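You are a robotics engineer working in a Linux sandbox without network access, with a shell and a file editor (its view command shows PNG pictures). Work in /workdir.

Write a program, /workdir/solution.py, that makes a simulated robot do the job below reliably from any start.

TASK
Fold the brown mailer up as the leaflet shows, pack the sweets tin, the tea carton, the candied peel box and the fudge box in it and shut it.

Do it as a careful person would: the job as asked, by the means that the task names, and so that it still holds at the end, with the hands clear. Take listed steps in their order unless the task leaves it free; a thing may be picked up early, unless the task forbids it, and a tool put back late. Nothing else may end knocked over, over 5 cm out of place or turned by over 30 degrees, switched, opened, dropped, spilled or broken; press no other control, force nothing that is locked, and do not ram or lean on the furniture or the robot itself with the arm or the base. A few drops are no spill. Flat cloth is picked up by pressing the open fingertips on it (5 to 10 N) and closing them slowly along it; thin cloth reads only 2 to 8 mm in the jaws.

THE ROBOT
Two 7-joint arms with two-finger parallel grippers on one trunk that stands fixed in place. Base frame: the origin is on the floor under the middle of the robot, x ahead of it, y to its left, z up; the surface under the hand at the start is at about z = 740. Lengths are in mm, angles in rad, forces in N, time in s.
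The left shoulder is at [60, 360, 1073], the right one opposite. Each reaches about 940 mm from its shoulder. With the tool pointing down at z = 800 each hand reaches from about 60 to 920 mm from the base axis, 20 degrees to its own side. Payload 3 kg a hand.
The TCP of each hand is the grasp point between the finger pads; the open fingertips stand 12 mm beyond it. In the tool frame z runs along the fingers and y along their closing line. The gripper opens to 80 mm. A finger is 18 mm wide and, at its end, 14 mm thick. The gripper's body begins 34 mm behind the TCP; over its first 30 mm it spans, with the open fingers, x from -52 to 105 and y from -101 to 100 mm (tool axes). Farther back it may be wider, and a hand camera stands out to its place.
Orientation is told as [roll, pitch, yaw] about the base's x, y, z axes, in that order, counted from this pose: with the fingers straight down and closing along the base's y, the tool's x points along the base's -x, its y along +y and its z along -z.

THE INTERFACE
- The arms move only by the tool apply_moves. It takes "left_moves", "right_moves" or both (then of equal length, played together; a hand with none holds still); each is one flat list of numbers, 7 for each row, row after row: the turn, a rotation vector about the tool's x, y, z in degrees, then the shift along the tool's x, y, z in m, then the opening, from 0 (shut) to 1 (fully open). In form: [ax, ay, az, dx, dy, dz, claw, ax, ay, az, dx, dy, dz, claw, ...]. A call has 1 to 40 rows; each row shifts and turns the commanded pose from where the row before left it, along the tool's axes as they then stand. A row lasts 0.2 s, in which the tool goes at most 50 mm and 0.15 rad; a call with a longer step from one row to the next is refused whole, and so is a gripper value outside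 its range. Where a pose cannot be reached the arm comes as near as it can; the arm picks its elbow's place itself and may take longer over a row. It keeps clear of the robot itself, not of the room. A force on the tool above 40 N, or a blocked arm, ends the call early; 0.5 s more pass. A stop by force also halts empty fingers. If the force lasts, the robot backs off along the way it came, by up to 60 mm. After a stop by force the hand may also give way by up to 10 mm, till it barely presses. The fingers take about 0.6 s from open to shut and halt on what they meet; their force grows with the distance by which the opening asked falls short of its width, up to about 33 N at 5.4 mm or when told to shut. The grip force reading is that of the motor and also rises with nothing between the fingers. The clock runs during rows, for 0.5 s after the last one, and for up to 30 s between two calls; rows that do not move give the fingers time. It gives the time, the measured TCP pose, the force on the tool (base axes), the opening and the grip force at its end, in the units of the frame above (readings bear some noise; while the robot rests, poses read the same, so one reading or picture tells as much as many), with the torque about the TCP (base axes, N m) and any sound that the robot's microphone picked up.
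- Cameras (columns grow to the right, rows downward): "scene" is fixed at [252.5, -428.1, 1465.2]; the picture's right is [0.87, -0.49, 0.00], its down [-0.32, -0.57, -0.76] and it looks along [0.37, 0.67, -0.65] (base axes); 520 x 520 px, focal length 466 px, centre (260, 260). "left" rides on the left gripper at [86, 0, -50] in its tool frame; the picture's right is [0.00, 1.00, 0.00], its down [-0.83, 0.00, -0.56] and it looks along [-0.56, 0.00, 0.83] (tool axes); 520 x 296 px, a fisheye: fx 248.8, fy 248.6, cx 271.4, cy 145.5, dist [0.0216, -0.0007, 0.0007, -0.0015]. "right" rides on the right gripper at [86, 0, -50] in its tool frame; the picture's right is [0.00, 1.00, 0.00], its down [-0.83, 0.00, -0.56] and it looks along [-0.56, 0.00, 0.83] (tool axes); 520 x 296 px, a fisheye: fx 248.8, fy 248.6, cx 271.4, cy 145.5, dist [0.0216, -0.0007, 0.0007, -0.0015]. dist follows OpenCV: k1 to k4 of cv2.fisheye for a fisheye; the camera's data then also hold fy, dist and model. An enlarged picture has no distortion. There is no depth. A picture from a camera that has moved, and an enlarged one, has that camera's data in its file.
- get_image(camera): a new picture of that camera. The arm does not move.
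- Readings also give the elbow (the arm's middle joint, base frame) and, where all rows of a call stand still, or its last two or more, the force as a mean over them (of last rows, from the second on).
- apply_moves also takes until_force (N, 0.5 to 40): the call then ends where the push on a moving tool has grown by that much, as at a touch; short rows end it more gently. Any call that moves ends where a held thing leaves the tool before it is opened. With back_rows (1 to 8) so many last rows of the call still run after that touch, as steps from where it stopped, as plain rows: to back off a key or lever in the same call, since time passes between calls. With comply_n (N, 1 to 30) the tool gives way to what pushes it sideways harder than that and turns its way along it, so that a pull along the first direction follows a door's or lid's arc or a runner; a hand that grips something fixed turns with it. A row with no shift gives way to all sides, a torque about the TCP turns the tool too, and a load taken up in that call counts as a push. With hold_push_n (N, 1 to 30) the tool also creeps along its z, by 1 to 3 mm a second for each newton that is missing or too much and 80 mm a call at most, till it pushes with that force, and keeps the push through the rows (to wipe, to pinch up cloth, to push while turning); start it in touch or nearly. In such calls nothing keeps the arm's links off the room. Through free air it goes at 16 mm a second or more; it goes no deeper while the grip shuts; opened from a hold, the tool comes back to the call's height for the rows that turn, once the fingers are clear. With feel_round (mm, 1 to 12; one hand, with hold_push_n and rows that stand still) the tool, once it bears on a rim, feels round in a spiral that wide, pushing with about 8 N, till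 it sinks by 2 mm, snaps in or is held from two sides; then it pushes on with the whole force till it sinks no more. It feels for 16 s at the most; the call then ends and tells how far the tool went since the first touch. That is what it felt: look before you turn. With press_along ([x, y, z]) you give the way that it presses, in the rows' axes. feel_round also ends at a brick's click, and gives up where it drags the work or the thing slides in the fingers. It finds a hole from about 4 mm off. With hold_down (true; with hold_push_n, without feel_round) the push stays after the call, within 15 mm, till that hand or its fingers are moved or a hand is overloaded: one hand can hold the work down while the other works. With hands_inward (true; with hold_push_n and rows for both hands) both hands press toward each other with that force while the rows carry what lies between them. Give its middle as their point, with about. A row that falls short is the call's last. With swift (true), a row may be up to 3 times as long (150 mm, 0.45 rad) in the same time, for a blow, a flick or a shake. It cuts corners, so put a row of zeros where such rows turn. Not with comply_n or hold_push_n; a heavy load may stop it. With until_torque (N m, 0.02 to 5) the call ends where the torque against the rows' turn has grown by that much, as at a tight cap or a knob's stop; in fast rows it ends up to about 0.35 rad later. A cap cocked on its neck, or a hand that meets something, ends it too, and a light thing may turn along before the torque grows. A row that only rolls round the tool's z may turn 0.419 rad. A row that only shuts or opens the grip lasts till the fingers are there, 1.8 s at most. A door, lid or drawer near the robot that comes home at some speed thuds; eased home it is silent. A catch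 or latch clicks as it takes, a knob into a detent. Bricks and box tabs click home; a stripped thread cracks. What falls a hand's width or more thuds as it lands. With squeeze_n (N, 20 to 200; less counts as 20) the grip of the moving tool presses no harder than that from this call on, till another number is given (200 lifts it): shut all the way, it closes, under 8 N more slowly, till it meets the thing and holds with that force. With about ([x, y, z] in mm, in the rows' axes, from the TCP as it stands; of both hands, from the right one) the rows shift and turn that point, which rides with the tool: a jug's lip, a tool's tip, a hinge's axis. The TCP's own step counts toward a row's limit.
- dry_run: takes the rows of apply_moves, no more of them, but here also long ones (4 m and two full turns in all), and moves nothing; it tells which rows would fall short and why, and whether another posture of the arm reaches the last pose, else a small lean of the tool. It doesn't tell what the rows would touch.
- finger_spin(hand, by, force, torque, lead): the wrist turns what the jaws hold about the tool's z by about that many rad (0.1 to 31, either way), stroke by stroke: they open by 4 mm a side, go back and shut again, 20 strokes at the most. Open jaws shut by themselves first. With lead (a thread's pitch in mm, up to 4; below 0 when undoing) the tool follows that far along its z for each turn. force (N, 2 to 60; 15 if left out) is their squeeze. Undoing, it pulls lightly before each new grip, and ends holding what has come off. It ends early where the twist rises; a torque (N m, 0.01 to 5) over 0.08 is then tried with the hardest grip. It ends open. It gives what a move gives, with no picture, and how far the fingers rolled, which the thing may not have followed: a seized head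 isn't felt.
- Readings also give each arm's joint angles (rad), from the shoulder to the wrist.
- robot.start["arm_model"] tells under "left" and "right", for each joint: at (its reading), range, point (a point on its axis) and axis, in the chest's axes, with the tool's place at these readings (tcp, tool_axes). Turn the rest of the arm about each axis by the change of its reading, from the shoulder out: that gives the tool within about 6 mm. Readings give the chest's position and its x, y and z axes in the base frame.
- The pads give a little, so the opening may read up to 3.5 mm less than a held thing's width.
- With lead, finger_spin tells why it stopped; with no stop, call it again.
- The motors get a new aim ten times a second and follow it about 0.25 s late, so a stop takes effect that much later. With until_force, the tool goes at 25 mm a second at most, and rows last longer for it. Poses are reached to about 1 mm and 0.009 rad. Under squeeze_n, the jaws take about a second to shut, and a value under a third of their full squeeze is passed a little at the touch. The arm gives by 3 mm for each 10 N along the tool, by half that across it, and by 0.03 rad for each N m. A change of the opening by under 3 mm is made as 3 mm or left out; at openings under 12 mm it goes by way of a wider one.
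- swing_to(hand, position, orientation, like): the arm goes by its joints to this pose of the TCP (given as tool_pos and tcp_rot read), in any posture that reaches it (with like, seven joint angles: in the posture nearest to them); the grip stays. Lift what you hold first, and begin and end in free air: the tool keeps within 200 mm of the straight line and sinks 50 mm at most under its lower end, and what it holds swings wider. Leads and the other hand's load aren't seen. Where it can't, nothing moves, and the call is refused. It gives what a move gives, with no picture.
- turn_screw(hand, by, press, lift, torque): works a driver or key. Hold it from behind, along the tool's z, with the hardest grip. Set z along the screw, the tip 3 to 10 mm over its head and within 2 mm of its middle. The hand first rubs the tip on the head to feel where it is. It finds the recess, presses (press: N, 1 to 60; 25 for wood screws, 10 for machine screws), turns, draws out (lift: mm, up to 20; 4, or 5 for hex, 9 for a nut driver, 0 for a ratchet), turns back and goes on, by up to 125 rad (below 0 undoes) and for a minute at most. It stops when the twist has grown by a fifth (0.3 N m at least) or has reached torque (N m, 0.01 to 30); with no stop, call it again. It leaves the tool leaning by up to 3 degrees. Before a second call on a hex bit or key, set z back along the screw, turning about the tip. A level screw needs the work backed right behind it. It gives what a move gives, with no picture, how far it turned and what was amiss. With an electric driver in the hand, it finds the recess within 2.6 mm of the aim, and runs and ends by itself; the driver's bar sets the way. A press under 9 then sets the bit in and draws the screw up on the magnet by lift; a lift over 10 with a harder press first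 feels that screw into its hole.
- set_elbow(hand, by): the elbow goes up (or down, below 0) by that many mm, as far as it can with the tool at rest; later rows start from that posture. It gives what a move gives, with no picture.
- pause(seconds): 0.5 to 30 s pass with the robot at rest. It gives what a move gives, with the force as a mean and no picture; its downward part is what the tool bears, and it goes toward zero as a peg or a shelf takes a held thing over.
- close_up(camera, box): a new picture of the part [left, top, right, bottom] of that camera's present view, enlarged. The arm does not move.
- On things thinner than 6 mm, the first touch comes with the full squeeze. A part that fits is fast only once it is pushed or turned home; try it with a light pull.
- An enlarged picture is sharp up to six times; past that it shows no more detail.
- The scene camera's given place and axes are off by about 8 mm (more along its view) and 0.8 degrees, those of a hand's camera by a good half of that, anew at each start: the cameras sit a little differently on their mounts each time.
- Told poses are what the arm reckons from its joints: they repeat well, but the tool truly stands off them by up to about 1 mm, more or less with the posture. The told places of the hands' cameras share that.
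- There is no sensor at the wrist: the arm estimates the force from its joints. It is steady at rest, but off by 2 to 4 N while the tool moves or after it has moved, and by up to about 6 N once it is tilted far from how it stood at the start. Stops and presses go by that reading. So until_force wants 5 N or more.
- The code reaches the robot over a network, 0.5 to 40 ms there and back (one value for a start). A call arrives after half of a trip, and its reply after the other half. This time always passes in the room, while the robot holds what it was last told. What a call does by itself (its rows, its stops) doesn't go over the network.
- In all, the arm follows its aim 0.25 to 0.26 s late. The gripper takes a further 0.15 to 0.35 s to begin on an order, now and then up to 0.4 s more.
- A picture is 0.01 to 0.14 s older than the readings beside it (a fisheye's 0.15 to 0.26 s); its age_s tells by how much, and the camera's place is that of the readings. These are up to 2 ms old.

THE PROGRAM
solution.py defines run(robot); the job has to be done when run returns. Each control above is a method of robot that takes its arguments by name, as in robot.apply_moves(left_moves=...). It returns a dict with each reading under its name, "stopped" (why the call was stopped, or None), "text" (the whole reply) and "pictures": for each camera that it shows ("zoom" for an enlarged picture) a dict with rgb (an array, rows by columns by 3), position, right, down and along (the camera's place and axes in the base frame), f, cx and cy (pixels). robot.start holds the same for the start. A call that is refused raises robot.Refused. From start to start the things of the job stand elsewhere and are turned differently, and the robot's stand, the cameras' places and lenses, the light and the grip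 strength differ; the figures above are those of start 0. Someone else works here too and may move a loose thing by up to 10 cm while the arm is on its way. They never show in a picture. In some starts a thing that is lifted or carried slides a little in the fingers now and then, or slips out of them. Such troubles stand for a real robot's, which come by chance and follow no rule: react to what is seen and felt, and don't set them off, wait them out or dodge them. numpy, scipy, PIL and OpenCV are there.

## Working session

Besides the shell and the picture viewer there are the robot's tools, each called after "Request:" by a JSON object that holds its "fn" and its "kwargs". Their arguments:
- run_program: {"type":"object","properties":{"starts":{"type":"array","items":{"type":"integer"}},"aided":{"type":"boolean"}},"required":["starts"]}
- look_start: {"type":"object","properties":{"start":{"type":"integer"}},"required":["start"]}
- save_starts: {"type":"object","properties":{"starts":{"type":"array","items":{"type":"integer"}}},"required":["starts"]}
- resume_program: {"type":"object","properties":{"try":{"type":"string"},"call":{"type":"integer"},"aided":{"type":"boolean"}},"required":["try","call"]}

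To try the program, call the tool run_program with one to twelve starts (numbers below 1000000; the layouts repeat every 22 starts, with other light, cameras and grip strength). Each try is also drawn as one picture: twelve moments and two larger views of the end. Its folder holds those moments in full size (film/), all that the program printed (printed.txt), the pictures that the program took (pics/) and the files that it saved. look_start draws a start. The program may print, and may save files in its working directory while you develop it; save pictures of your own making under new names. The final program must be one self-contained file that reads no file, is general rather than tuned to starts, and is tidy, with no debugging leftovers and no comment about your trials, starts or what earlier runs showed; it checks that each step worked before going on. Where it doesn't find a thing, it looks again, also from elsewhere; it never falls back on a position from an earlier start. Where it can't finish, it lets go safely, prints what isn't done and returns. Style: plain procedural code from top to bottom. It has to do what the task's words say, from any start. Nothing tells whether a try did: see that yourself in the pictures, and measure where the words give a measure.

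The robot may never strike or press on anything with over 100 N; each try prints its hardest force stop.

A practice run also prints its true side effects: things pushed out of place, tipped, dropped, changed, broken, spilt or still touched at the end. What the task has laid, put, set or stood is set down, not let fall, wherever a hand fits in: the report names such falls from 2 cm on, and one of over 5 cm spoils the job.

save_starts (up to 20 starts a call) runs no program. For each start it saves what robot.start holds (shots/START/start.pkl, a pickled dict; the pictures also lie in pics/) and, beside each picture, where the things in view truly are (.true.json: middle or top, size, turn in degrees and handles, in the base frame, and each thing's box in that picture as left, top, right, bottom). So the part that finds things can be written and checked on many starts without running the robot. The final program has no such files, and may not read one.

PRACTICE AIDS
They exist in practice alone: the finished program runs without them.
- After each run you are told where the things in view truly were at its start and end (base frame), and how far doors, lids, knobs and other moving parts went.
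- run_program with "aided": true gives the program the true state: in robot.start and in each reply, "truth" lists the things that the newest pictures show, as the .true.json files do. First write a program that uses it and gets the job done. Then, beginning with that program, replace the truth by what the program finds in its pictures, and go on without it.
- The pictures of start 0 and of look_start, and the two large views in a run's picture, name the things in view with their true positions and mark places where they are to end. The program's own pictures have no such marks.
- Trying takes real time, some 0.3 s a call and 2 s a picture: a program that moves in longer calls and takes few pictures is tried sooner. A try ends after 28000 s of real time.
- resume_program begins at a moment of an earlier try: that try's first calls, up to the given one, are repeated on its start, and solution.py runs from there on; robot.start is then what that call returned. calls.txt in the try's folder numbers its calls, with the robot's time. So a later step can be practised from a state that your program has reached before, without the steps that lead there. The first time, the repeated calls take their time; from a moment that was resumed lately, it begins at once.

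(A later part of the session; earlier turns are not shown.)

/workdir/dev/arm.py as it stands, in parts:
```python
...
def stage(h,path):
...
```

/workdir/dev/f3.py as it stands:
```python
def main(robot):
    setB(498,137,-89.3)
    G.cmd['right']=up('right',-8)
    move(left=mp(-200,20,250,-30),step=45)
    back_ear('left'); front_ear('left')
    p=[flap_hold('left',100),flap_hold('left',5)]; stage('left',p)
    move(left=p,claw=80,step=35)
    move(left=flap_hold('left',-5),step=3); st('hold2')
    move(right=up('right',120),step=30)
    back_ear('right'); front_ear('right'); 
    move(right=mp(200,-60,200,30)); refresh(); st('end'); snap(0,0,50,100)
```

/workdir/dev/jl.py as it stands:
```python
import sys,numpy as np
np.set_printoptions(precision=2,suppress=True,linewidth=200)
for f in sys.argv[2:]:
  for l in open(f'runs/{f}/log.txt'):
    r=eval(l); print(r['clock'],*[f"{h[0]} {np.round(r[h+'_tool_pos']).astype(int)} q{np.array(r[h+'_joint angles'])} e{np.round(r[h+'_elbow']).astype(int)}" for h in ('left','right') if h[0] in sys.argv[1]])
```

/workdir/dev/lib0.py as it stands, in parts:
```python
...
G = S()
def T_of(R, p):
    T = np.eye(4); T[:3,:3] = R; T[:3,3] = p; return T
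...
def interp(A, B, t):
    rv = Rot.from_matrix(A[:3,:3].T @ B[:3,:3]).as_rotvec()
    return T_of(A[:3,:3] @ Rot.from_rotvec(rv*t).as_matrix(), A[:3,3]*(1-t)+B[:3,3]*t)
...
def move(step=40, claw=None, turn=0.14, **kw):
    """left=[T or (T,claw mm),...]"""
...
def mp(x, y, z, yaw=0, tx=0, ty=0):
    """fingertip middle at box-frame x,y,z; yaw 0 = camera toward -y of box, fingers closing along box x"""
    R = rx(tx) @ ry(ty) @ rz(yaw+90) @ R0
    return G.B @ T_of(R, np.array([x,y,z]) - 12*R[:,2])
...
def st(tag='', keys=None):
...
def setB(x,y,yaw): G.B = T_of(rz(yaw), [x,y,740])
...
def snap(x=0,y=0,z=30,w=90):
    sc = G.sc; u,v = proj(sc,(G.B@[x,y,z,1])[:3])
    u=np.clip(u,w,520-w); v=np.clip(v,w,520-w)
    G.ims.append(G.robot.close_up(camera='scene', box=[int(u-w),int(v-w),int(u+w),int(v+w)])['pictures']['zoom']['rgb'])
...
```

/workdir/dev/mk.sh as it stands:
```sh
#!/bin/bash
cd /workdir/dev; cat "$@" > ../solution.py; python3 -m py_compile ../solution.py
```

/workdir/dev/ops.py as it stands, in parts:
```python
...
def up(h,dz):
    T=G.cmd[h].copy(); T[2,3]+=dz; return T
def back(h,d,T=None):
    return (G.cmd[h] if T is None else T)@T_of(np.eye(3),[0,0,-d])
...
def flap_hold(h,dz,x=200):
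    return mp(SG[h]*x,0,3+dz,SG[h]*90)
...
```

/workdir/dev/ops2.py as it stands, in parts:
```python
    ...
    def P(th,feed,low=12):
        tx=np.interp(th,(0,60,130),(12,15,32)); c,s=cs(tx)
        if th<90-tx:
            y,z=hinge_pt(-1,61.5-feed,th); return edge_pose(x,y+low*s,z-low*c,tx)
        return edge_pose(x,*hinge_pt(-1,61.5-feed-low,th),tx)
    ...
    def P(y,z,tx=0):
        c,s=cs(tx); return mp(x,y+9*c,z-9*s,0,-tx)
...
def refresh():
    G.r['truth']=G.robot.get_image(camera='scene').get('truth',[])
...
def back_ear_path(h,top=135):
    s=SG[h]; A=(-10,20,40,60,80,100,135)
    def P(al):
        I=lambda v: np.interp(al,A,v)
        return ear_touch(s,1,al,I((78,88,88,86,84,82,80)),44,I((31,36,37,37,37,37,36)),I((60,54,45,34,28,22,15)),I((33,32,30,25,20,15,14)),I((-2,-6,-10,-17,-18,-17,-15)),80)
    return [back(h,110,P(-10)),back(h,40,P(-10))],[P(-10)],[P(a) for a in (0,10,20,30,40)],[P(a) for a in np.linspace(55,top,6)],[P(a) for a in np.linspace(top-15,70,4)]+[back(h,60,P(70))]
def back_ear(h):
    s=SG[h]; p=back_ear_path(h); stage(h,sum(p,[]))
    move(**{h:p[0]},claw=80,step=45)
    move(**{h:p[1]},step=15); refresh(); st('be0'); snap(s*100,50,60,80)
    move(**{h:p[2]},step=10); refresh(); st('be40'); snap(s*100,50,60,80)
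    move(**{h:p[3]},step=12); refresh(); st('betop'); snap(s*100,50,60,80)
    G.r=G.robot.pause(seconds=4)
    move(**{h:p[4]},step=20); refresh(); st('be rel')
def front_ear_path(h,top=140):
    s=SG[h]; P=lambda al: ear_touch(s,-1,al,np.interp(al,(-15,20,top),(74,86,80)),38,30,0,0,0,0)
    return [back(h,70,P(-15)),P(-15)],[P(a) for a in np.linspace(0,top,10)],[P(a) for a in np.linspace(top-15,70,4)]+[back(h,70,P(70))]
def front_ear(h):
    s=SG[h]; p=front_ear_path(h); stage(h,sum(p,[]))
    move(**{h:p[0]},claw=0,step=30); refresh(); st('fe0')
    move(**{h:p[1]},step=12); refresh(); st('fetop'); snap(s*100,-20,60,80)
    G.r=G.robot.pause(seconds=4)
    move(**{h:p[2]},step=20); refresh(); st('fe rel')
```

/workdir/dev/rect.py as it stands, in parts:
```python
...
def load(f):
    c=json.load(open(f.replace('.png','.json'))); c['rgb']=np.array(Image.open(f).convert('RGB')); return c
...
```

Request:
{"fn": "resume_program", "kwargs": {"try": "050_start4", "call": 53, "aided": true}}

```text
start 4: the program ran to its end; ended at 101 s after 11 calls; force stops 1, the hardest at 40 N; side effects: gift box left back ear is still touched; gift box right side is still touched; gift box right roll is still touched; gift box right inner is still touched; gift box left dust is still touched; picture: runs/052_start4/film.png
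truly, at the start (base frame, mm): brown mailer middle [512.0, 138.0, 741.0], turned -94.0 degrees; sweets tin middle [727.0, 327.0, 750.0], turned 27.0 degrees; brown mailer inside top [516.0, 138.0, 743.0], turned -94.0 degrees; tea carton middle [656.0, 502.0, 750.0], turned -172.0 degrees; candied peel box middle [506.0, 443.0, 749.0], turned -76.0 degrees; fudge box middle [786.0, 435.0, 750.0], turned 158.0 degrees; brown mailer right outer wall middle [504.0, 13.0, 741.0], turned to -0.0 degrees (shut 90.0, open 0.0); brown mailer right wall top middle [502.0, -21.0, 741.0], turned to 0.0 degrees (shut 90.0, open 0.0); brown mailer right inner wall middle [500.0, -56.0, 741.0], turned to 0.0 degrees (shut 90.0, open 0.0); brown mailer right back ear middle [594.0, 16.0, 741.0], turned to 0.0 degrees (shut 90.0, open 0.0); brown mailer right front ear middle [416.0, 28.0, 741.0], turned to -0.0 degrees (shut 90.0, open 0.0); brown mailer back wall middle [603.0, 132.0, 741.0], turned to -0.0 degrees (shut 90.0, open 0.0); holder side middle [521.0, -185.0, 766.0], turned -90.0 degrees; holder side middle [567.0, -185.0, 766.0], turned -90.0 degrees; holder side middle [475.0, -185.0, 766.0], turned -90.0 degrees; brown mailer right lid wing middle [685.0, 22.0, 741.0], turned to 0.0 degrees (shut 90.0, open 0.0)
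truly, at the end (base frame, mm): brown mailer middle [460.0, 101.0, 745.0], turned -78.0 degrees; sweets tin middle [727.0, 327.0, 750.0], turned 27.0 degrees; brown mailer inside top [464.0, 102.0, 747.0], turned -78.0 degrees; tea carton middle [656.0, 502.0, 750.0], turned -172.0 degrees; candied peel box middle [506.0, 443.0, 749.0], turned -76.0 degrees; fudge box middle [786.0, 435.0, 750.0], turned 158.0 degrees; brown mailer right wall top middle [492.0, -55.0, 741.0], turned to 0.0 degrees (shut 90.0, open 0.0); brown mailer right inner wall middle [499.0, -89.0, 741.0], turned to -0.0 degrees (shut 90.0, open 0.0); brown mailer left back ear middle [496.0, 222.0, 782.0], turned to 31.3 degrees (shut 90.0, open 0.0); brown mailer right outer wall middle [485.0, -21.0, 741.0], turned to 2.1 degrees (shut 90.0, open 0.0); brown mailer back wall middle [531.0, 115.0, 774.0], turned to 64.9 degrees (shut 90.0, open 0.0); brown mailer left lid wing middle [550.0, 223.0, 858.0], turned to -1.8 degrees (shut 90.0, open 0.0); brown mailer right back ear middle [554.0, 1.0, 768.0], turned to -0.8 degrees (shut 90.0, open 0.0); brown mailer right front ear middle [419.0, -27.0, 770.0], turned to -0.8 degrees (shut 90.0, open 0.0); brown mailer left outer wall middle [435.0, 223.0, 749.0], turned to -0.5 degrees (shut 90.0, open 0.0); brown mailer lid middle [570.0, 120.0, 853.0], turned to -1.7 degrees (shut 90.0, open 0.0)
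truly, parts that move: brown mailer right outer wall turns from 90 (shut) to 0 (open) degrees: -0 at the start, -0.1 to 2.1 on the way, 2.1 at the end; brown mailer right wall top turns from 90 (shut) to 0 (open) degrees: 0 at the start, -0.4 to 0 on the way, 0 at the end; brown mailer right inner wall turns from 90 (shut) to 0 (open) degrees: 0 at the start, 0 to 0.4 on the way, -0 at the end; brown mailer right back ear turns from 90 (shut) to 0 (open) degrees: 0 at the start, -1.1 to 0 on the way, -0.8 at the end; brown mailer right front ear turns from 90 (shut) to 0 (open) degrees: -0 at the start, -0.8 to -0 on the way, -0.8 at the end; brown mailer back wall turns from 90 (shut) to 0 (open) degrees: -0 at the start, -0 to 64.9 on the way, 64.9 at the end; brown mailer right lid wing turns from 90 (shut) to 0 (open) degrees: 0 at the start, 0 to 0 on the way, 0 at the end; brown mailer tuck flap turns from 90 (shut) to 0 (open) degrees: 0.8 at the start, 0.8 to 0.8 on the way, 0.8 at the end
  swing left cost 0.2 cpu 0.3 t 4.2 dq 0.01 err [-0.5 -0.3 -0.3] 
[be0] t=96.5 |l [-113.4   47.6   35.9] F[-9  7  6] o80.0/0 |r [201.2   1.5   3.4] F[ 4 -3 17] o80.0/0 lbe=-5 rfe=-1 rbe=-1 bw=46 fw=78 M[ 6.9 -9.1  2. ] -87/0
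[be40] t=98.4 |l [-104.4    5.    45.4] F[-9  4  4] o80.0/0 |r [201.5   1.9   3.3] F[ 3 -1 15] o79.7/0 lbe=-5 rfe=-1 rbe=-1 bw=51 fw=78 M[ 17.5 -37.2   1. ] -79/0
STOPPED stopped in row 12 (right hand): the force on the tool passed its limit at 40 N (the readings are from after the stop); the commanded pose is now the measured one ['stops so far: 1, the hardest at 40 N', 'stopped in row 12 (right hand): the force on the tool passed its limit at 40 N (the readings are from after the stop); the commanded pose is now the measured one']
[fail] t=101.3 |l [-38.1   8.6  50.6] F[0 1 0] o80.0/1 |r [202.9   1.9   3.4] F[0 1 2] o80.0/0 lbe=31 row=2 bw=65 llw=-2 rbe=-1 rfe=-1 low=-0 l=-2 fw=78 M[ 35.5 -38.4   5. ] -78/2
aborted
```

View /workdir/runs/052_start4/sheet.png

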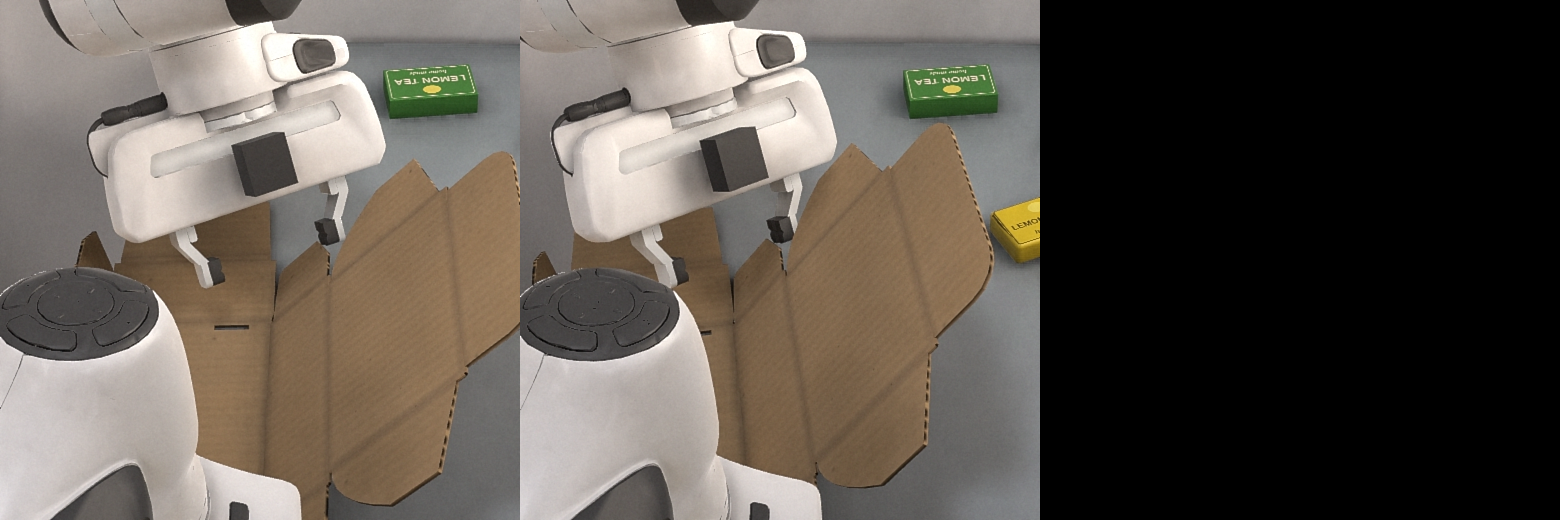

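```bash
cd /workdir; python3 dev/jl.py l 052_start4; grep -o "'left_force': [^]]*]" runs/052_start4/log.txt
```

```text
89.2 l [ 516  337 1001] q[ 0.44 -0.19 -0.39  2.46 -0.09  0.86 -0.39] e[  87  382 1398]
93.4 l [511 305 874] q[ 1.14  0.19 -1.08  2.57  1.41  0.66 -2.2 ] e[ 167  301 1376]
95.3 l [529 271 816] q[ 1.03  0.47 -0.88  2.46  1.7   0.77 -2.31] e[ 212  229 1331]
96.5 l [541 257 786] q[ 1.02  0.59 -0.82  2.39  1.83  0.79 -2.35] e[ 229  202 1303]
98.4 l [499 247 796] q[ 1.09  0.47 -0.82  2.51  1.82  0.69 -2.13] e[ 203  217 1330]
101.3 l [504 179 802] q[ 1.23  0.49 -0.76  2.43  1.57  0.5  -1.21] e[ 181  189 1324]
'left_force': [0.6, -0.4, 0.2]
'left_force': [0.6, -1.2, -0.4]
'left_force': [0.5, -0.7, -0.8]
'left_force': [6.6, 9.4, 6.3]
'left_force': [4.3, 9.1, 4.3]
'left_force': [0.8, -0.3, -0.2]
```

```bash
cd /workdir; cat > dev/lay.py <<'E'
import json,glob,numpy as np
for i in range(20):
    T={}; H=[]
    for f in glob.glob(f'shots/{i}/pics/*.true.json'):
        for t in json.load(open(f))['things']:
            T[t['name']]=t
            if t['name']=='holder side' and t['centre'] not in [h['centre'] for h in H]: H.append(t)
    m=T.get('brown mailer'); a=np.radians(45 if i in(12,16) else 0); R=np.array([[np.cos(a),-np.sin(a)],[np.sin(a),np.cos(a)]])
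    if not m: print(i,'-'); continue
    y=np.radians(m['yaw']); c=R@(np.array(m['centre'][:2])+55*np.array([-np.sin(y),np.cos(y)]))
    f=lambda t:np.round(R@t['centre'][:2]-c).astype(int).tolist()
    print(i,c.round(),round(m['yaw']+np.degrees(a)),'items',[f(T[k]) for k in('sweets tin','tea carton','candied peel box','fudge box') if k in T],'rack',[f(h) for h in H][:3],H and H[0]['size'],[(k,f(t)) for k,t in T.items() if 'centre' in t and not k.startswith(('brown','holder','sweets','tea','candied','fudge','goal'))][:4])
E
python3 dev/lay.py
```

```text
0 [526.  65.] -110 items [[-124, 361], [-10, 356], [249, 273], [99, 311]] rack [] [] []
1 [488. 117.] -100 items [[145, 169], [-64, 334], [26, 335], [186, 336]] rack [] [] []
2 [618. 148.] -95 items [[-74, 289], [26, 348], [135, 321], [127, 217]] rack [[-51, -333]] [150.0, 14.0, 52.0] []
3 [537. 268.] -78 items [[-139, 346], [-11, 337], [99, 343], [73, 209]] rack [[-70, -353], [-116, -353], [-162, -353]] [150.0, 14.0, 52.0] []
4 [567. 134.] -94 items [[160, 193], [89, 368], [-61, 309], [219, 301]] rack [[-46, -319], [0, -319], [-92, -319]] [150.0, 14.0, 52.0] []
5 [573. 123.] -86 items [[-136, 416], [-123, 289], [31, 241], [-27, 405]] rack [] [] []
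6 [530. 197.] -37 items [[-102, 197], [-129, 324], [2, 293], [120, 331]] rack [] [] []
7 [651. 159.] 20 items [[-164, 275], [143, 339], [-25, 302], [107, 240]] rack [[-176, -394]] [150.0, 14.0, 52.0] []
8 [539. 146.] -102 items [[12, 311], [137, 170], [236, 147], [175, 288]] rack [] [] []
9 [457.  99.] -118 items [[-5, 384], [118, 365], [157, 148], [17, 292]] rack [] [] []
10 [537.  50.] -111 items [[-79, 368], [56, 400], [71, 294], [215, 338]] rack [] [] []
11 [427. 142.] -101 items [[207, 341], [255, 242], [43, 329], [116, 231]] rack [] [] []
12 [690. 144.] -92 items [[-148, 305], [-151, 401], [127, 259], [-12, 375]] rack [[-73, -329]] [150.0, 14.0, 52.0] []
13 [468. 122.] -153 items [[-151, 395], [87, 399], [92, 281], [-67, 300]] rack [] [] []
14 [520. 106.] -109 items [[-108, 342], [191, 312], [79, 340], [170, 425]] rack [] [] []
15 [473. 153.] -92 items [[-136, 253], [-26, 310], [193, 231], [79, 246]] rack [] [] []
16 [711. 142.] -120 items [[-19, 354], [-67, 443], [-173, 380], [63, 276]] rack [] [] []
17 [494. 154.] -101 items [[-66, 303], [134, 308], [118, 201], [262, 260]] rack [] [] []
18 [587. 107.] -72 items [[-185, 348], [-173, 231], [5, 206], [110, 274]] rack [[-120, -342]] [150.0, 14.0, 52.0] []
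19 [558. 106.] -127 items [[-67, 269], [-52, 372], [92, 361], [211, 343]] rack [] [] []
```

```bash
cd /workdir; python3 - <<'E'
s=open('dev/ops2.py').read()
s=s.replace("A=(-10,20,40,60,80,100,135)","A=(-20,20,40,60,80,100,135)").replace("I((78,88,88,86,84,82,80)),44,I((31,36,","I((77,88,88,86,84,82,80)),I((46,44,44,44,44,44,44)),I((35,36,")
s=s.replace("return [back(h,110,P(-10)),back(h,40,P(-10))],[P(-10)],[P(a) for a in (0,10,20,30,40)]","return [shift(P(-20),s*60,0,110),shift(P(-20),s*22,0,40)],[P(-20)],[P(a) for a in (-10,0,10,20,30,40)]")
s+='''def shift(T,x,y,z): return T_of(np.eye(3),G.B[:3,:3]@[x,y,z])@T
'''
open('dev/ops2.py','w').write(s)
E
sh dev/mk.sh lib0.py ops.py ops2.py arm.py f3.py
```

```text
(no output)
```

Request:
{"fn": "resume_program", "kwargs": {"try": "050_start4", "call": 53, "aided": true}}

```text
start 4: the program ran to its end; ended at 165 s after 55 calls; force stops 0; side effects: gift box left inner is still touched; picture: runs/053_start4/film.png
truly, at the start (base frame, mm): brown mailer middle [512.0, 138.0, 741.0], turned -94.0 degrees; sweets tin middle [727.0, 327.0, 750.0], turned 27.0 degrees; brown mailer inside top [516.0, 138.0, 743.0], turned -94.0 degrees; tea carton middle [656.0, 502.0, 750.0], turned -172.0 degrees; candied peel box middle [506.0, 443.0, 749.0], turned -76.0 degrees; fudge box middle [786.0, 435.0, 750.0], turned 158.0 degrees; brown mailer right outer wall middle [504.0, 13.0, 741.0], turned to -0.0 degrees (shut 90.0, open 0.0); brown mailer right wall top middle [502.0, -21.0, 741.0], turned to 0.0 degrees (shut 90.0, open 0.0); brown mailer right inner wall middle [500.0, -56.0, 741.0], turned to 0.0 degrees (shut 90.0, open 0.0); brown mailer right back ear middle [594.0, 16.0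, 741.0], turned to 0.0 degrees (shut 90.0, open 0.0); brown mailer right front ear middle [416.0, 28.0, 741.0], turned to -0.0 degrees (shut 90.0, open 0.0); brown mailer back wall middle [603.0, 132.0, 741.0], turned to -0.0 degrees (shut 90.0, open 0.0); holder side middle [521.0, -185.0, 766.0], turned -90.0 degrees; holder side middle [567.0, -185.0, 766.0], turned -90.0 degrees; holder side middle [475.0, -185.0, 766.0], turned -90.0 degrees; brown mailer right lid wing middle [685.0, 22.0, 741.0], turned to 0.0 degrees (shut 90.0, open 0.0)
truly, at the end (base frame, mm): brown mailer middle [552.0, 141.0, 742.0], turned -91.0 degrees; sweets tin middle [727.0, 327.0, 750.0], turned 27.0 degrees; brown mailer inside top [556.0, 141.0, 743.0], turned -91.0 degrees; tea carton middle [656.0, 502.0, 750.0], turned -172.0 degrees; candied peel box middle [506.0, 443.0, 749.0], turned -76.0 degrees; fudge box middle [786.0, 435.0, 750.0], turned 158.0 degrees; brown mailer left inner wall middle [556.0, 335.0, 741.0], turned to 0.2 degrees (shut 90.0, open 0.0); brown mailer left wall top middle [555.0, 301.0, 741.0], turned to -0.1 degrees (shut 90.0, open 0.0); brown mailer left front ear middle [492.0, 258.0, 772.0], turned to 6.0 degrees (shut 90.0, open 0.0); brown mailer left outer wall middle [554.0, 266.0, 741.0], turned to -0.0 degrees (shut 90.0, open 0.0); brown mailer left back ear middle [607.0, 237.0, 781.0], turned to 74.9 degrees (shut 90.0, open 0.0); brown mailer front wall middle [487.0, 142.0, 772.0], turned to 78.9 degrees (shut 90.0, open 0.0); brown mailer right front ear middle [486.0, 26.0, 771.0], turned to 2.1 degrees (shut 90.0, open 0.0); brown mailer left lid wing middle [678.0, 244.0, 844.0], turned to 0.4 degrees (shut 90.0, open 0.0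); holder side middle [475.0, -185.0, 766.0], turned -90.0 degrees; brown mailer back wall middle [628.0, 139.0, 768.0], turned to 57.7 degrees (shut 90.0, open 0.0)
truly, parts that move: brown mailer right outer wall turns from 90 (shut) to 0 (open) degrees: -0 at the start, -0.1 to 0.1 on the way, 0 at the end; brown mailer right wall top turns from 90 (shut) to 0 (open) degrees: 0 at the start, -0.3 to 0 on the way, -0.2 at the end; brown mailer right inner wall turns from 90 (shut) to 0 (open) degrees: 0 at the start, 0 to 0.3 on the way, 0.2 at the end; brown mailer right back ear turns from 90 (shut) to 0 (open) degrees: 0 at the start, -3.2 to 0 on the way, -1.5 at the end; brown mailer right front ear turns from 90 (shut) to 0 (open) degrees: -0 at the start, -0.8 to 2.2 on the way, 2.1 at the end; brown mailer back wall turns from 90 (shut) to 0 (open) degrees: -0 at the start, -0 to 68.9 on the way, 57.7 at the end; brown mailer right lid wing turns from 90 (shut) to 0 (open) degrees: 0 at the start, 0 to 0 on the way, 0 at the end; brown mailer tuck flap turns from 90 (shut) to 0 (open) degrees: 0.8 at the start, 0.8 to 0.8 on the way, 0.8 at the end
-89/0
[betop] t=101.5 |l [-24.4  11.2  48.5] F[0 0 0] o80.0/0 |r [199.4   1.3   3.2] F[ 1 -3 14] o80.0/0 lbe=132 bw=69 fw=79 rfe=-1 l=1 rbe=-1 M[ 0. -0.  2.] -89/0
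[be rel] t=107.9 |l [-104.8  -13.   102.6] F[1 0 0] o79.7/0 |r [199.4   1.3   3.2] F[ 0 -2 13] o80.0/0 lbe=75 lfe=-1 rfe=-1 rbe=-1 bw=69 fw=78 M[ 0. -0.  2.] -89/0
  swing left cost 0.5 cpu 0.3 t 5.0 dq 0.05 err [-0.3  0.2  0.6] 
[fe0] t=115.2 |l [-123.3  -90.5   30. ] F[0 1 1] o0.0/19 |r [199.4   1.4   3.2] F[ 0 -3 14] o80.0/0 lfe=-1 rfe=-1 rbe=-1 bw=69 fw=78 M[ 0. -0.  2.] -89/0
[fetop] t=118.5 |l [-71.8 -27.5  30.5] F[0 0 0] o0.0/20 |r [200.    3.    3.1] F[ 0  0 12] o79.7/0 lfe=6 fw=100 rfe=-1 rbe=-1 lbe=75 lwt=1 bw=69 M[ 7.3 27.9  2. ] -97/0
[fe rel] t=125.1 |l [-119.8  -33.1  100.4] F[0 1 0] o0.0/20 |r [199.4   2.6   3.2] F[-2  1 11] o79.7/0 lfe=6 rfe=-1 rbe=-1 bw=69 fw=79 M[ 7.4 30.9  2. ] -97/0
  swing left cost 0.2 cpu 0.1 t 3.5 dq 0.07 err [0.4 0.3 0.2] 
[hold2] t=131.8 |l [-200.2    0.6    2. ] F[-1 -1  9] o79.4/0 |r [199.4   2.5   3.2] F[-2  0 12] o79.7/0 lfe=6 rfe=-1 rbe=-1 bw=69 fw=79 M[ 7.4 30.9  2. ] -97/0
  swing right cost 0.0 cpu 0.3 t 1.9 dq 0.01 err [ 0.1 -0.2 -0.2] 
[be0] t=137.4 |l [-201.3    1.     1.9] F[-4  1  8] o80.0/0 |r [105.5  54.9  36.1] F[ 0  0 -1] o80.0/0 rbe=-3 lfe=6 bw=35 fw=78 M[-0.7 22.   1. ] -100/0
[be40] t=139.7 |l [-200.9    1.4    2. ] F[-4 -1 10] o79.7/0 |r [99.9  3.2 43.9] F[ 0  0 -2] o80.0/0 rfe=-1 lfe=6 rbe=-2 fw=78 bw=54 M[ 0.3 22.   2. ] -100/0
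[betop] t=142.6 |l [-200.8    1.4    2. ] F[-2  0  9] o79.7/0 |r [24.9 11.7 48.8] F[1 1 0] o80.0/0 fw=78 lfe=6 bw=54 rfe=-1 rbe=-2 M[ 0.3 22.   2. ] -100/0
[be rel] t=149.1 |l [-200.7    1.4    2. ] F[-3  0  8] o79.7/0 |r [105.5 -13.3 102.5] F[ 1  1 -2] o80.0/0 lfe=6 rfe=-1 rbe=-2 fw=78 bw=54 M[ 0.3 22.   2. ] -100/0
  swing right cost 0.1 cpu 0.3 t 2.4 dq 0.03 err [ 0.1 -0.6  0.1] 
[fe0] t=153.6 |l [-200.6    1.6    2. ] F[-2 -1 10] o79.7/0 |r [122.9 -90.8  30.6] F[0 0 0] o0.0/19 rfe=-1 lfe=6 fw=78 lbe=75 bw=54 M[ 0.3 22.   2. ] -100/0
[fetop] t=156.9 |l [-200.8    2.3    1.7] F[-3  2  9] o80.0/0 |r [ 71.7 -27.4  30.4] F[ 0 -1  1] o0.0/20 rfe=2 lfe=6 fw=85 lbe=75 bw=57 M[-3.4 52.   2. ] -92/0
[fe rel] t=163.6 |l [-200.5    2.3    1.7] F[-2  3  9] o80.0/0 |r [120.3 -32.8 100.1] F[-2 -1  0] o0.0/19 lfe=6 rfe=2 fw=79 lbe=75 bw=58 M[-3.3 54.   2. ] -91/0
[end] t=165.0 |l [-200.4    2.     1.8] F[-2  1 10] o80.0/0 |r [199.6 -60.6 200.2] F[-1 -1  2] o0.0/20 lfe=6 lbe=75 fw=79 rfe=2 bw=58 M[-3.3 54.   2. ] -91/0
```

```bash
cd /workdir; head -5 runs/053_start4/printed.txt; python3 dev/jl.py lr 053_start4 | awk 'NR%3==0'
```

```text
  swing left cost 0.2 cpu 0.3 t 3.5 dq 0.07 err [ 0.8 -0.6 -0.1] 
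[be0] t=96.4 |l [-105.6   54.3   36.1] F[1 1 0] o79.7/0 |r [199.5   1.3   3.2] F[ 1 -3 15] o80.0/0 lbe=-1 rfe=-1 rbe=-1 bw=77 fw=78 M[ 0. -0.  2.] -89/0
[be40] t=98.6 |l [-99.8   2.5  44. ] F[0 2 0] o80.0/0 |r [199.4   1.3   3.2] F[ 1 -3 14] o80.0/0 lbe=40 lfe=-1 rbe=-1 bw=87 fw=78 M[ 0. -0.  2.] -89/0
[betop] t=101.5 |l [-24.4  11.2  48.5] F[0 0 0] o80.0/0 |r [199.4   1.3   3.2] F[ 1 -3 14] o80.0/0 lbe=132 bw=69 fw=79 rfe=-1 l=1 rbe=-1 M[ 0. -0.  2.] -89/0
[be rel] t=107.9 |l [-104.8  -13.   102.6] F[1 0 0] o79.7/0 |r [199.4   1.3   3.2] F[ 0 -2 13] o80.0/0 lbe=75 lfe=-1 rfe=-1 rbe=-1 bw=69 fw=78 M[ 0. -0.  2.] -89/0
95.1 l [548 271 826] q[ 1.    0.47 -0.87  2.41  1.64  0.76 -2.26] e[ 215  234 1331] r [502 -63 755] q[-0.07  0.69  0.58  2.18 -0.81  0.49 -0.43] e[ 317 -331 1273]
101.5 l [507 165 800] q[ 1.21  0.5  -0.72  2.4   1.56  0.48 -1.14] e[ 183  186 1321] r [502 -62 755] q[-0.07  0.69  0.58  2.18 -0.82  0.49 -0.43] e[ 317 -331 1273]
115.2 l [406 259 782] q[-1.66 -0.48  2.21  2.7   1.21  0.4  -0.56] e[ 143  178 1331] r [502 -62 755] q[-0.06  0.69  0.58  2.18 -0.81  0.49 -0.43] e[ 317 -331 1273]
128.6 l [496 337 855] q[-0.19  0.11  0.23  2.61 -0.06  0.42 -1.46] e[ 176  363 1378] r [503 -62 755] q[-0.06  0.69  0.57  2.18 -0.81  0.49 -0.42] e[ 317 -331 1272]
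133.1 l [496 337 754] q[-0.05  0.43  0.07  2.56 -0.19  0.14 -1.36] e[ 266  365 1326] r [501 -63 870] q[-0.29  0.43  0.86  2.26 -0.55  0.66 -0.6 ] e[ 252 -352 1337]
137.4 l [496 338 754] q[-0.05  0.43  0.06  2.56 -0.19  0.14 -1.35] e[ 266  365 1326] r [551  26 786] q[ 0.11  0.77  0.45  2.17 -0.34 -0.2  -0.34] e[ 327 -293 1249]
149.1 l [497 338 754] q[-0.05  0.43  0.06  2.56 -0.19  0.14 -1.36] e[ 267  365 1326] r [484  26 853] q[-0.    0.5   0.68  2.39 -0.03 -0.04 -0.03] e[ 268 -309 1320]
156.9 l [498 338 754] q[-0.05  0.43  0.06  2.56 -0.19  0.14 -1.35] e[ 267  365 1326] r [472  65 782] q[ 0.35  0.67  0.43  2.02 -0.5   0.56  1.12] e[ 286 -240 1276]
```

View /workdir/runs/053_start4/sheet.png

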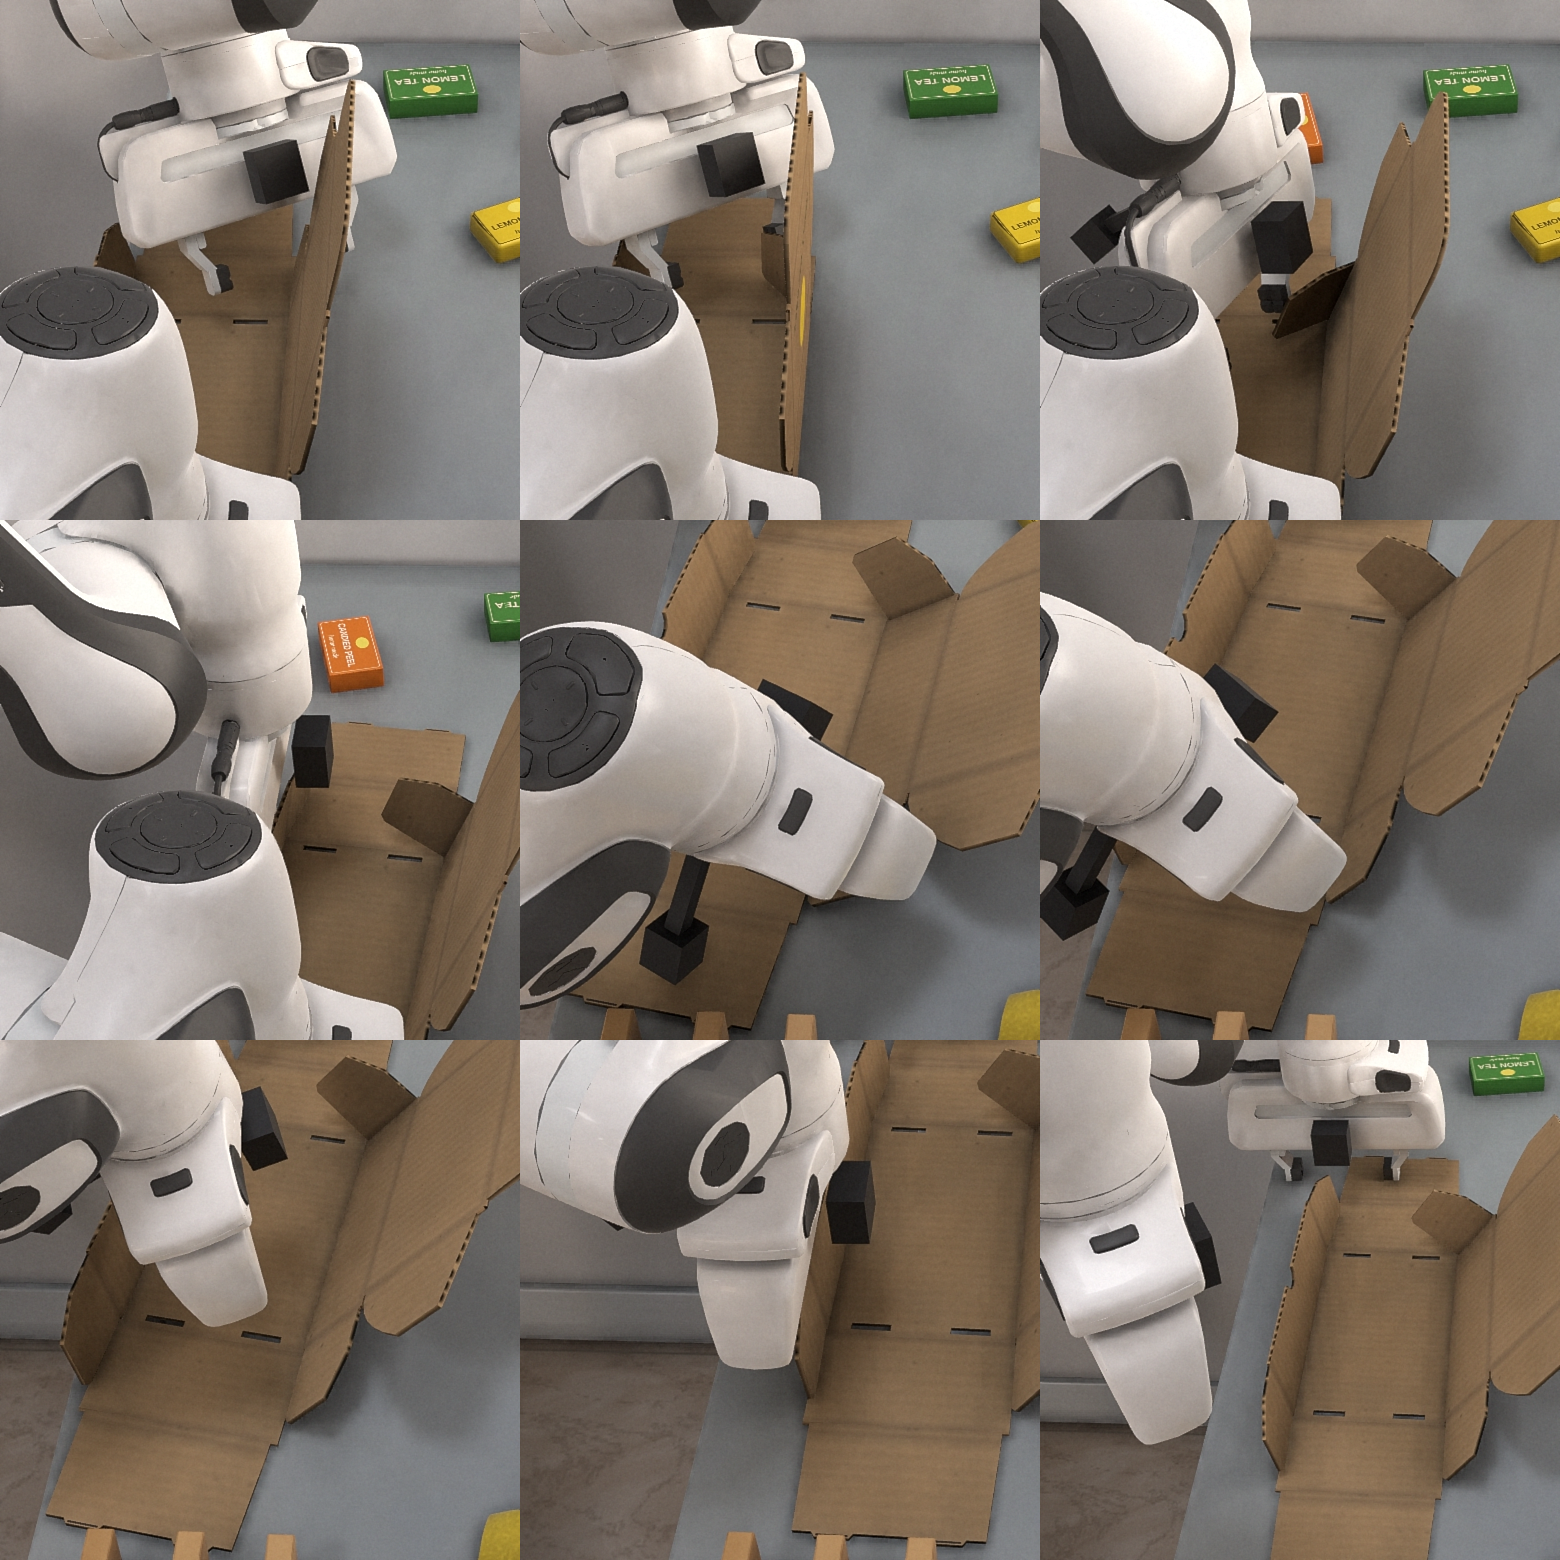

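```bash
cd /workdir; grep -n "" runs/053_start4/calls.txt | sed -n '52,72p' | cut -d: -f2; python3 - <<'E'
s=open('dev/ops2.py').read()
s=s.replace("np.interp(al,(-15,20,top),(74,86,80)),38,30,0,0,0,0)","np.interp(al,(-15,20,90,top),(74,88,84,78)),np.interp(al,(20,60),(45,42)),30,90,10,10,80)")
s=s.replace("    move(**{h:p[0]},claw=0,step=30); refresh(); st('fe0')","    move(**{h:p[0]},claw=80,step=30); refresh(); st('fe0')")
open('dev/ops2.py','w').write(s)
E
cat > dev/f3.py <<'E'
def main(robot):
    setB(498,137,-89.3)
    G.cmd['right']=up('right',-8)
    front_ear('left')
    p=[flap_hold('left',100),flap_hold('left',5)]; stage('left',p)
    move(left=p,claw=80,step=35)
    move(left=flap_hold('left',-5),step=3); st('hold2')
    move(right=up('right',120),step=30)
    back_ear('right'); front_ear('right'); 
    move(right=mp(200,-60,200,30)); refresh(); st('end'); snap(0,0,50,100)
E
cat > dev/k2.py <<'E'
import pickle,os
src=''.join(open('/workdir/dev/'+f).read() for f in ('lib0.py','ops.py','ops2.py','arm.py')); exec(src)
setB(0,0,0); G.cmd={'left':np.eye(4),'right':np.eye(4)}
for h in('left','right'):
  for T in sum(front_ear_path(h),[])[1:12:3]:
    p=(T@[0,0,12,1])[:3]-[0,0,740]; print(p+47*T[:3,1],p-47*T[:3,1],-T[:3,2]*10,T[:3,0]*10)
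E
python3 dev/k2.py; sh dev/mk.sh lib0.py ops.py ops2.py arm.py f3.py
```

```text
52 86.9 s get_image
53 86.9 s close_up
54 87.0 s get_image
55 89.2 s apply_moves
56 92.7 s swing_to
57 95.1 s apply_moves
58 96.4 s apply_moves
59 96.4 s get_image
60 96.5 s close_up
61 98.6 s apply_moves
62 98.6 s get_image
63 98.6 s close_up
64 101.5 s apply_moves
65 101.5 s get_image
66 101.5 s close_up
67 106.0 s pause
68 107.9 s apply_moves
69 107.9 s get_image
70 112.9 s swing_to
71 115.2 s apply_moves
72 115.2 s get_image
[-130.5  -88.5   30. ] [-127.7 -181.1   13.9] [-1.7 -1.7  9.7] [-9.8  0.  -1.7]
[-134.   -47.8   30. ] [-131.2 -140.3   13.9] [-1.7 -1.7  9.7] [-9.8  0.  -1.7]
[-110.1  -23.2   30. ] [-107.3 -115.7   13.9] [-1.7 -1.7  9.7] [-9.8  0.  -1.7]
[-76.8 -22.8  30. ] [ -74.  -115.4   13.9] [-1.7 -1.7  9.7] [-9.8  0.  -1.7]
[ 127.7 -181.1   13.9] [130.5 -88.5  30. ] [ 1.7 -1.7  9.7] [ 9.8 -0.  -1.7]
[ 131.2 -140.3   13.9] [134.  -47.8  30. ] [ 1.7 -1.7  9.7] [ 9.8 -0.  -1.7]
[ 107.3 -115.7   13.9] [110.1 -23.2  30. ] [ 1.7 -1.7  9.7] [ 9.8 -0.  -1.7]
[  74.  -115.4   13.9] [ 76.8 -22.8  30. ] [ 1.7 -1.7  9.7] [ 9.8 -0.  -1.7]
```

Request:
{"fn": "resume_program", "kwargs": {"try": "053_start4", "call": 69, "aided": true}}

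```text
start 4: the program ran to its end; ended at 165 s after 39 calls; force stops 0; side effects: gift box left inner is still touched; picture: runs/054_start4/film.png
truly, at the start (base frame, mm): brown mailer middle [512.0, 138.0, 741.0], turned -94.0 degrees; sweets tin middle [727.0, 327.0, 750.0], turned 27.0 degrees; brown mailer inside top [516.0, 138.0, 743.0], turned -94.0 degrees; tea carton middle [656.0, 502.0, 750.0], turned -172.0 degrees; candied peel box middle [506.0, 443.0, 749.0], turned -76.0 degrees; fudge box middle [786.0, 435.0, 750.0], turned 158.0 degrees; brown mailer right outer wall middle [504.0, 13.0, 741.0], turned to -0.0 degrees (shut 90.0, open 0.0); brown mailer right wall top middle [502.0, -21.0, 741.0], turned to 0.0 degrees (shut 90.0, open 0.0); brown mailer right inner wall middle [500.0, -56.0, 741.0], turned to 0.0 degrees (shut 90.0, open 0.0); brown mailer right back ear middle [594.0, 16.0, 741.0], turned to 0.0 degrees (shut 90.0, open 0.0); brown mailer right front ear middle [416.0, 28.0, 741.0], turned to -0.0 degrees (shut 90.0, open 0.0); brown mailer back wall middle [603.0, 132.0, 741.0], turned to -0.0 degrees (shut 90.0, open 0.0); holder side middle [521.0, -185.0, 766.0], turned -90.0 degrees; holder side middle [567.0, -185.0, 766.0], turned -90.0 degrees; holder side middle [475.0, -185.0, 766.0], turned -90.0 degrees; brown mailer right lid wing middle [685.0, 22.0, 741.0], turned to 0.0 degrees (shut 90.0, open 0.0)
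truly, at the end (base frame, mm): brown mailer middle [501.0, 137.0, 742.0], turned -89.0 degrees; sweets tin middle [727.0, 327.0, 750.0], turned 27.0 degrees; brown mailer inside top [505.0, 137.0, 743.0], turned -89.0 degrees; tea carton middle [656.0, 502.0, 750.0], turned -172.0 degrees; candied peel box middle [506.0, 443.0, 749.0], turned -76.0 degrees; fudge box middle [786.0, 435.0, 750.0], turned 158.0 degrees; brown mailer left inner wall middle [499.0, 332.0, 741.0], turned to 0.2 degrees (shut 90.0, open 0.0); brown mailer left wall top middle [499.0, 297.0, 741.0], turned to -0.2 degrees (shut 90.0, open 0.0); brown mailer left outer wall middle [499.0, 262.0, 742.0], turned to -0.0 degrees (shut 90.0, open 0.0); brown mailer left front ear middle [458.0, 230.0, 777.0], turned to 81.9 degrees (shut 90.0, open 0.0); brown mailer left back ear middle [546.0, 235.0, 779.0], turned to 75.2 degrees (shut 90.0, open 0.0); brown mailer left lid wing middle [601.0, 244.0, 855.0], turned to 0.4 degrees (shut 90.0, open 0.0); brown mailer right front ear middle [460.0, 43.0, 777.0], turned to 81.7 degrees (shut 90.0, open 0.0); brown mailer front wall middle [434.0, 137.0, 772.0], turned to 74.7 degrees (shut 90.0, open 0.0); brown mailer back wall middle [571.0, 138.0, 771.0], turned to 69.4 degrees (shut 90.0, open 0.0); brown mailer right lid wing middle [603.0, 33.0, 855.0], turned to 0.0 degrees (shut 90.0, open 0.0)
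truly, parts that move: brown mailer right outer wall turns from 90 (shut) to 0 (open) degrees: -0 at the start, -0.1 to -0 on the way, 0 at the end; brown mailer right wall top turns from 90 (shut) to 0 (open) degrees: 0 at the start, -0.2 to 0 on the way, -0.2 at the end; brown mailer right inner wall turns from 90 (shut) to 0 (open) degrees: 0 at the start, 0 to 0.2 on the way, 0.2 at the end; brown mailer right back ear turns from 90 (shut) to 0 (open) degrees: 0 at the start, -1.1 to 130 on the way, 74.6 at the end; brown mailer right front ear turns from 90 (shut) to 0 (open) degrees: -0 at the start, -0.8 to 142.9 on the way, 81.7 at the end; brown mailer back wall turns from 90 (shut) to 0 (open) degrees: -0 at the start, -0 to 69.8 on the way, 69.4 at the end; brown mailer right lid wing turns from 90 (shut) to 0 (open) degrees: 0 at the start, 0 to 0 on the way, 0 at the end; brown mailer tuck flap turns from 90 (shut) to 0 (open) degrees: 0.8 at the start, 0.8 to 0.8 on the way, 0.8 at the end
  swing left cost 2.6 cpu 0.2 t 4.7 dq 0.04 err [-0.2  0.5  0. ] 
[fe0] t=113.9 |l [-129.4 -134.6   21.7] F[0 1 0] o79.7/0 |r [199.4   1.4   3.2] F[ 0 -3 15] o80.0/0 lfe=-1 rfe=-1 rbe=-1 bw=69 fw=78 M[ 0. -0.  2.] -89/0
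[fetop] t=117.4 |l [-64.6 -74.9  22.5] F[ 0  2 -1] o80.0/0 |r [199.3   1.8   3.2] F[ 1 -1 13] o80.0/0 lfe=143 fw=75 rfe=-1 rbe=-1 bw=69 M[0. 3. 2.] -90/0
[fe rel] t=124.0 |l [-126.5  -84.4   90. ] F[ 1  1 -2] o79.7/0 |r [199.3   1.8   3.2] F[ 1 -1 13] o80.0/0 lfe=82 rfe=-1 rbe=-1 bw=69 fw=74 M[0. 2. 2.] -89/0
  swing left cost 0.2 cpu 0.1 t 3.2 dq 0.07 err [ 0.   0.3 -0.2] 
[hold2] t=129.8 |l [-199.8    0.7    2.8] F[-2 -1 12] o80.0/0 |r [199.2   1.8   3.2] F[ 0  0 13] o80.0/0 rfe=-1 rbe=-1 lfe=82 lbe=75 bw=69 fw=74 M[0. 2. 2.] -89/0
  swing right cost 0.0 cpu 0.4 t 1.9 dq 0.01 err [0.1 0.1 0.5] 
[be0] t=135.5 |l [-199.8    0.6    2.8] F[-2 -2 13] o79.7/0 |r [104.9  53.7  35.8] F[ 0  0 -1] o80.0/0 rbe=-1 bw=69 lfe=82 fw=74 M[0. 2. 2.] -89/0
[be40] t=138.4 |l [-199.7    0.6    2.8] F[-2 -1 13] o80.0/0 |r [99.3  3.7 44.4] F[ 1  1 -3] o80.0/0 rbe=42 rfe=-1 lbe=75 bw=84 fw=74 M[0. 1. 2.] -90/0
[betop] t=142.1 |l [-199.7    0.7    2.8] F[-1 -2 13] o79.7/0 |r [24.3 11.4 48.3] F[ 0  0 -2] o80.0/0 rbe=130 bw=70 fw=74 l=0 lbe=75 lfe=82 M[0. 1. 2.] -90/0
[be rel] t=148.5 |l [-199.7    0.7    2.8] F[-2 -1 11] o79.7/0 |r [105.6 -13.6 102.2] F[ 0  0 -3] o80.0/0 rfe=-1 rbe=75 lbe=75 lfe=82 bw=70 fw=74 M[0. 1. 2.] -90/0
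  swing right cost 0.1 cpu 0.3 t 2.4 dq 0.03 err [ 0.2 -0.5 -0.6] 
[fe0] t=152.2 |l [-199.7    0.7    2.8] F[-1 -2 13] o79.7/0 |r [ 129.1 -134.8   21.8] F[ 0 -1 -1] o80.0/0 rfe=-1 lbe=75 lfe=82 fw=74 bw=70 M[0. 1. 2.] -90/0
[fetop] t=155.7 |l [-199.7    0.9    2.8] F[-1  0 13] o79.7/0 |r [ 64.6 -75.6  22. ] F[ 0  1 -1] o80.0/0 rfe=143 fw=75 lfe=82 lbe=75 rbe=75 bw=70 M[0. 3. 2.] -89/0
[fe rel] t=163.1 |l [-199.7    0.9    2.8] F[-2 -1 13] o79.7/0 |r [125.5 -83.8  89.9] F[-2 -1  0] o80.0/0 rfe=82 lfe=82 lbe=75 fw=75 bw=70 M[0. 3. 2.] -89/0
[end] t=165.2 |l [-199.7    1.     2.8] F[-2  0 13] o79.7/0 |r [199.9 -59.  200.1] F[-2 -1  0] o80.0/0 lfe=82 lbe=75 rfe=82 fw=75 bw=69 M[0. 3. 2.] -89/0
```

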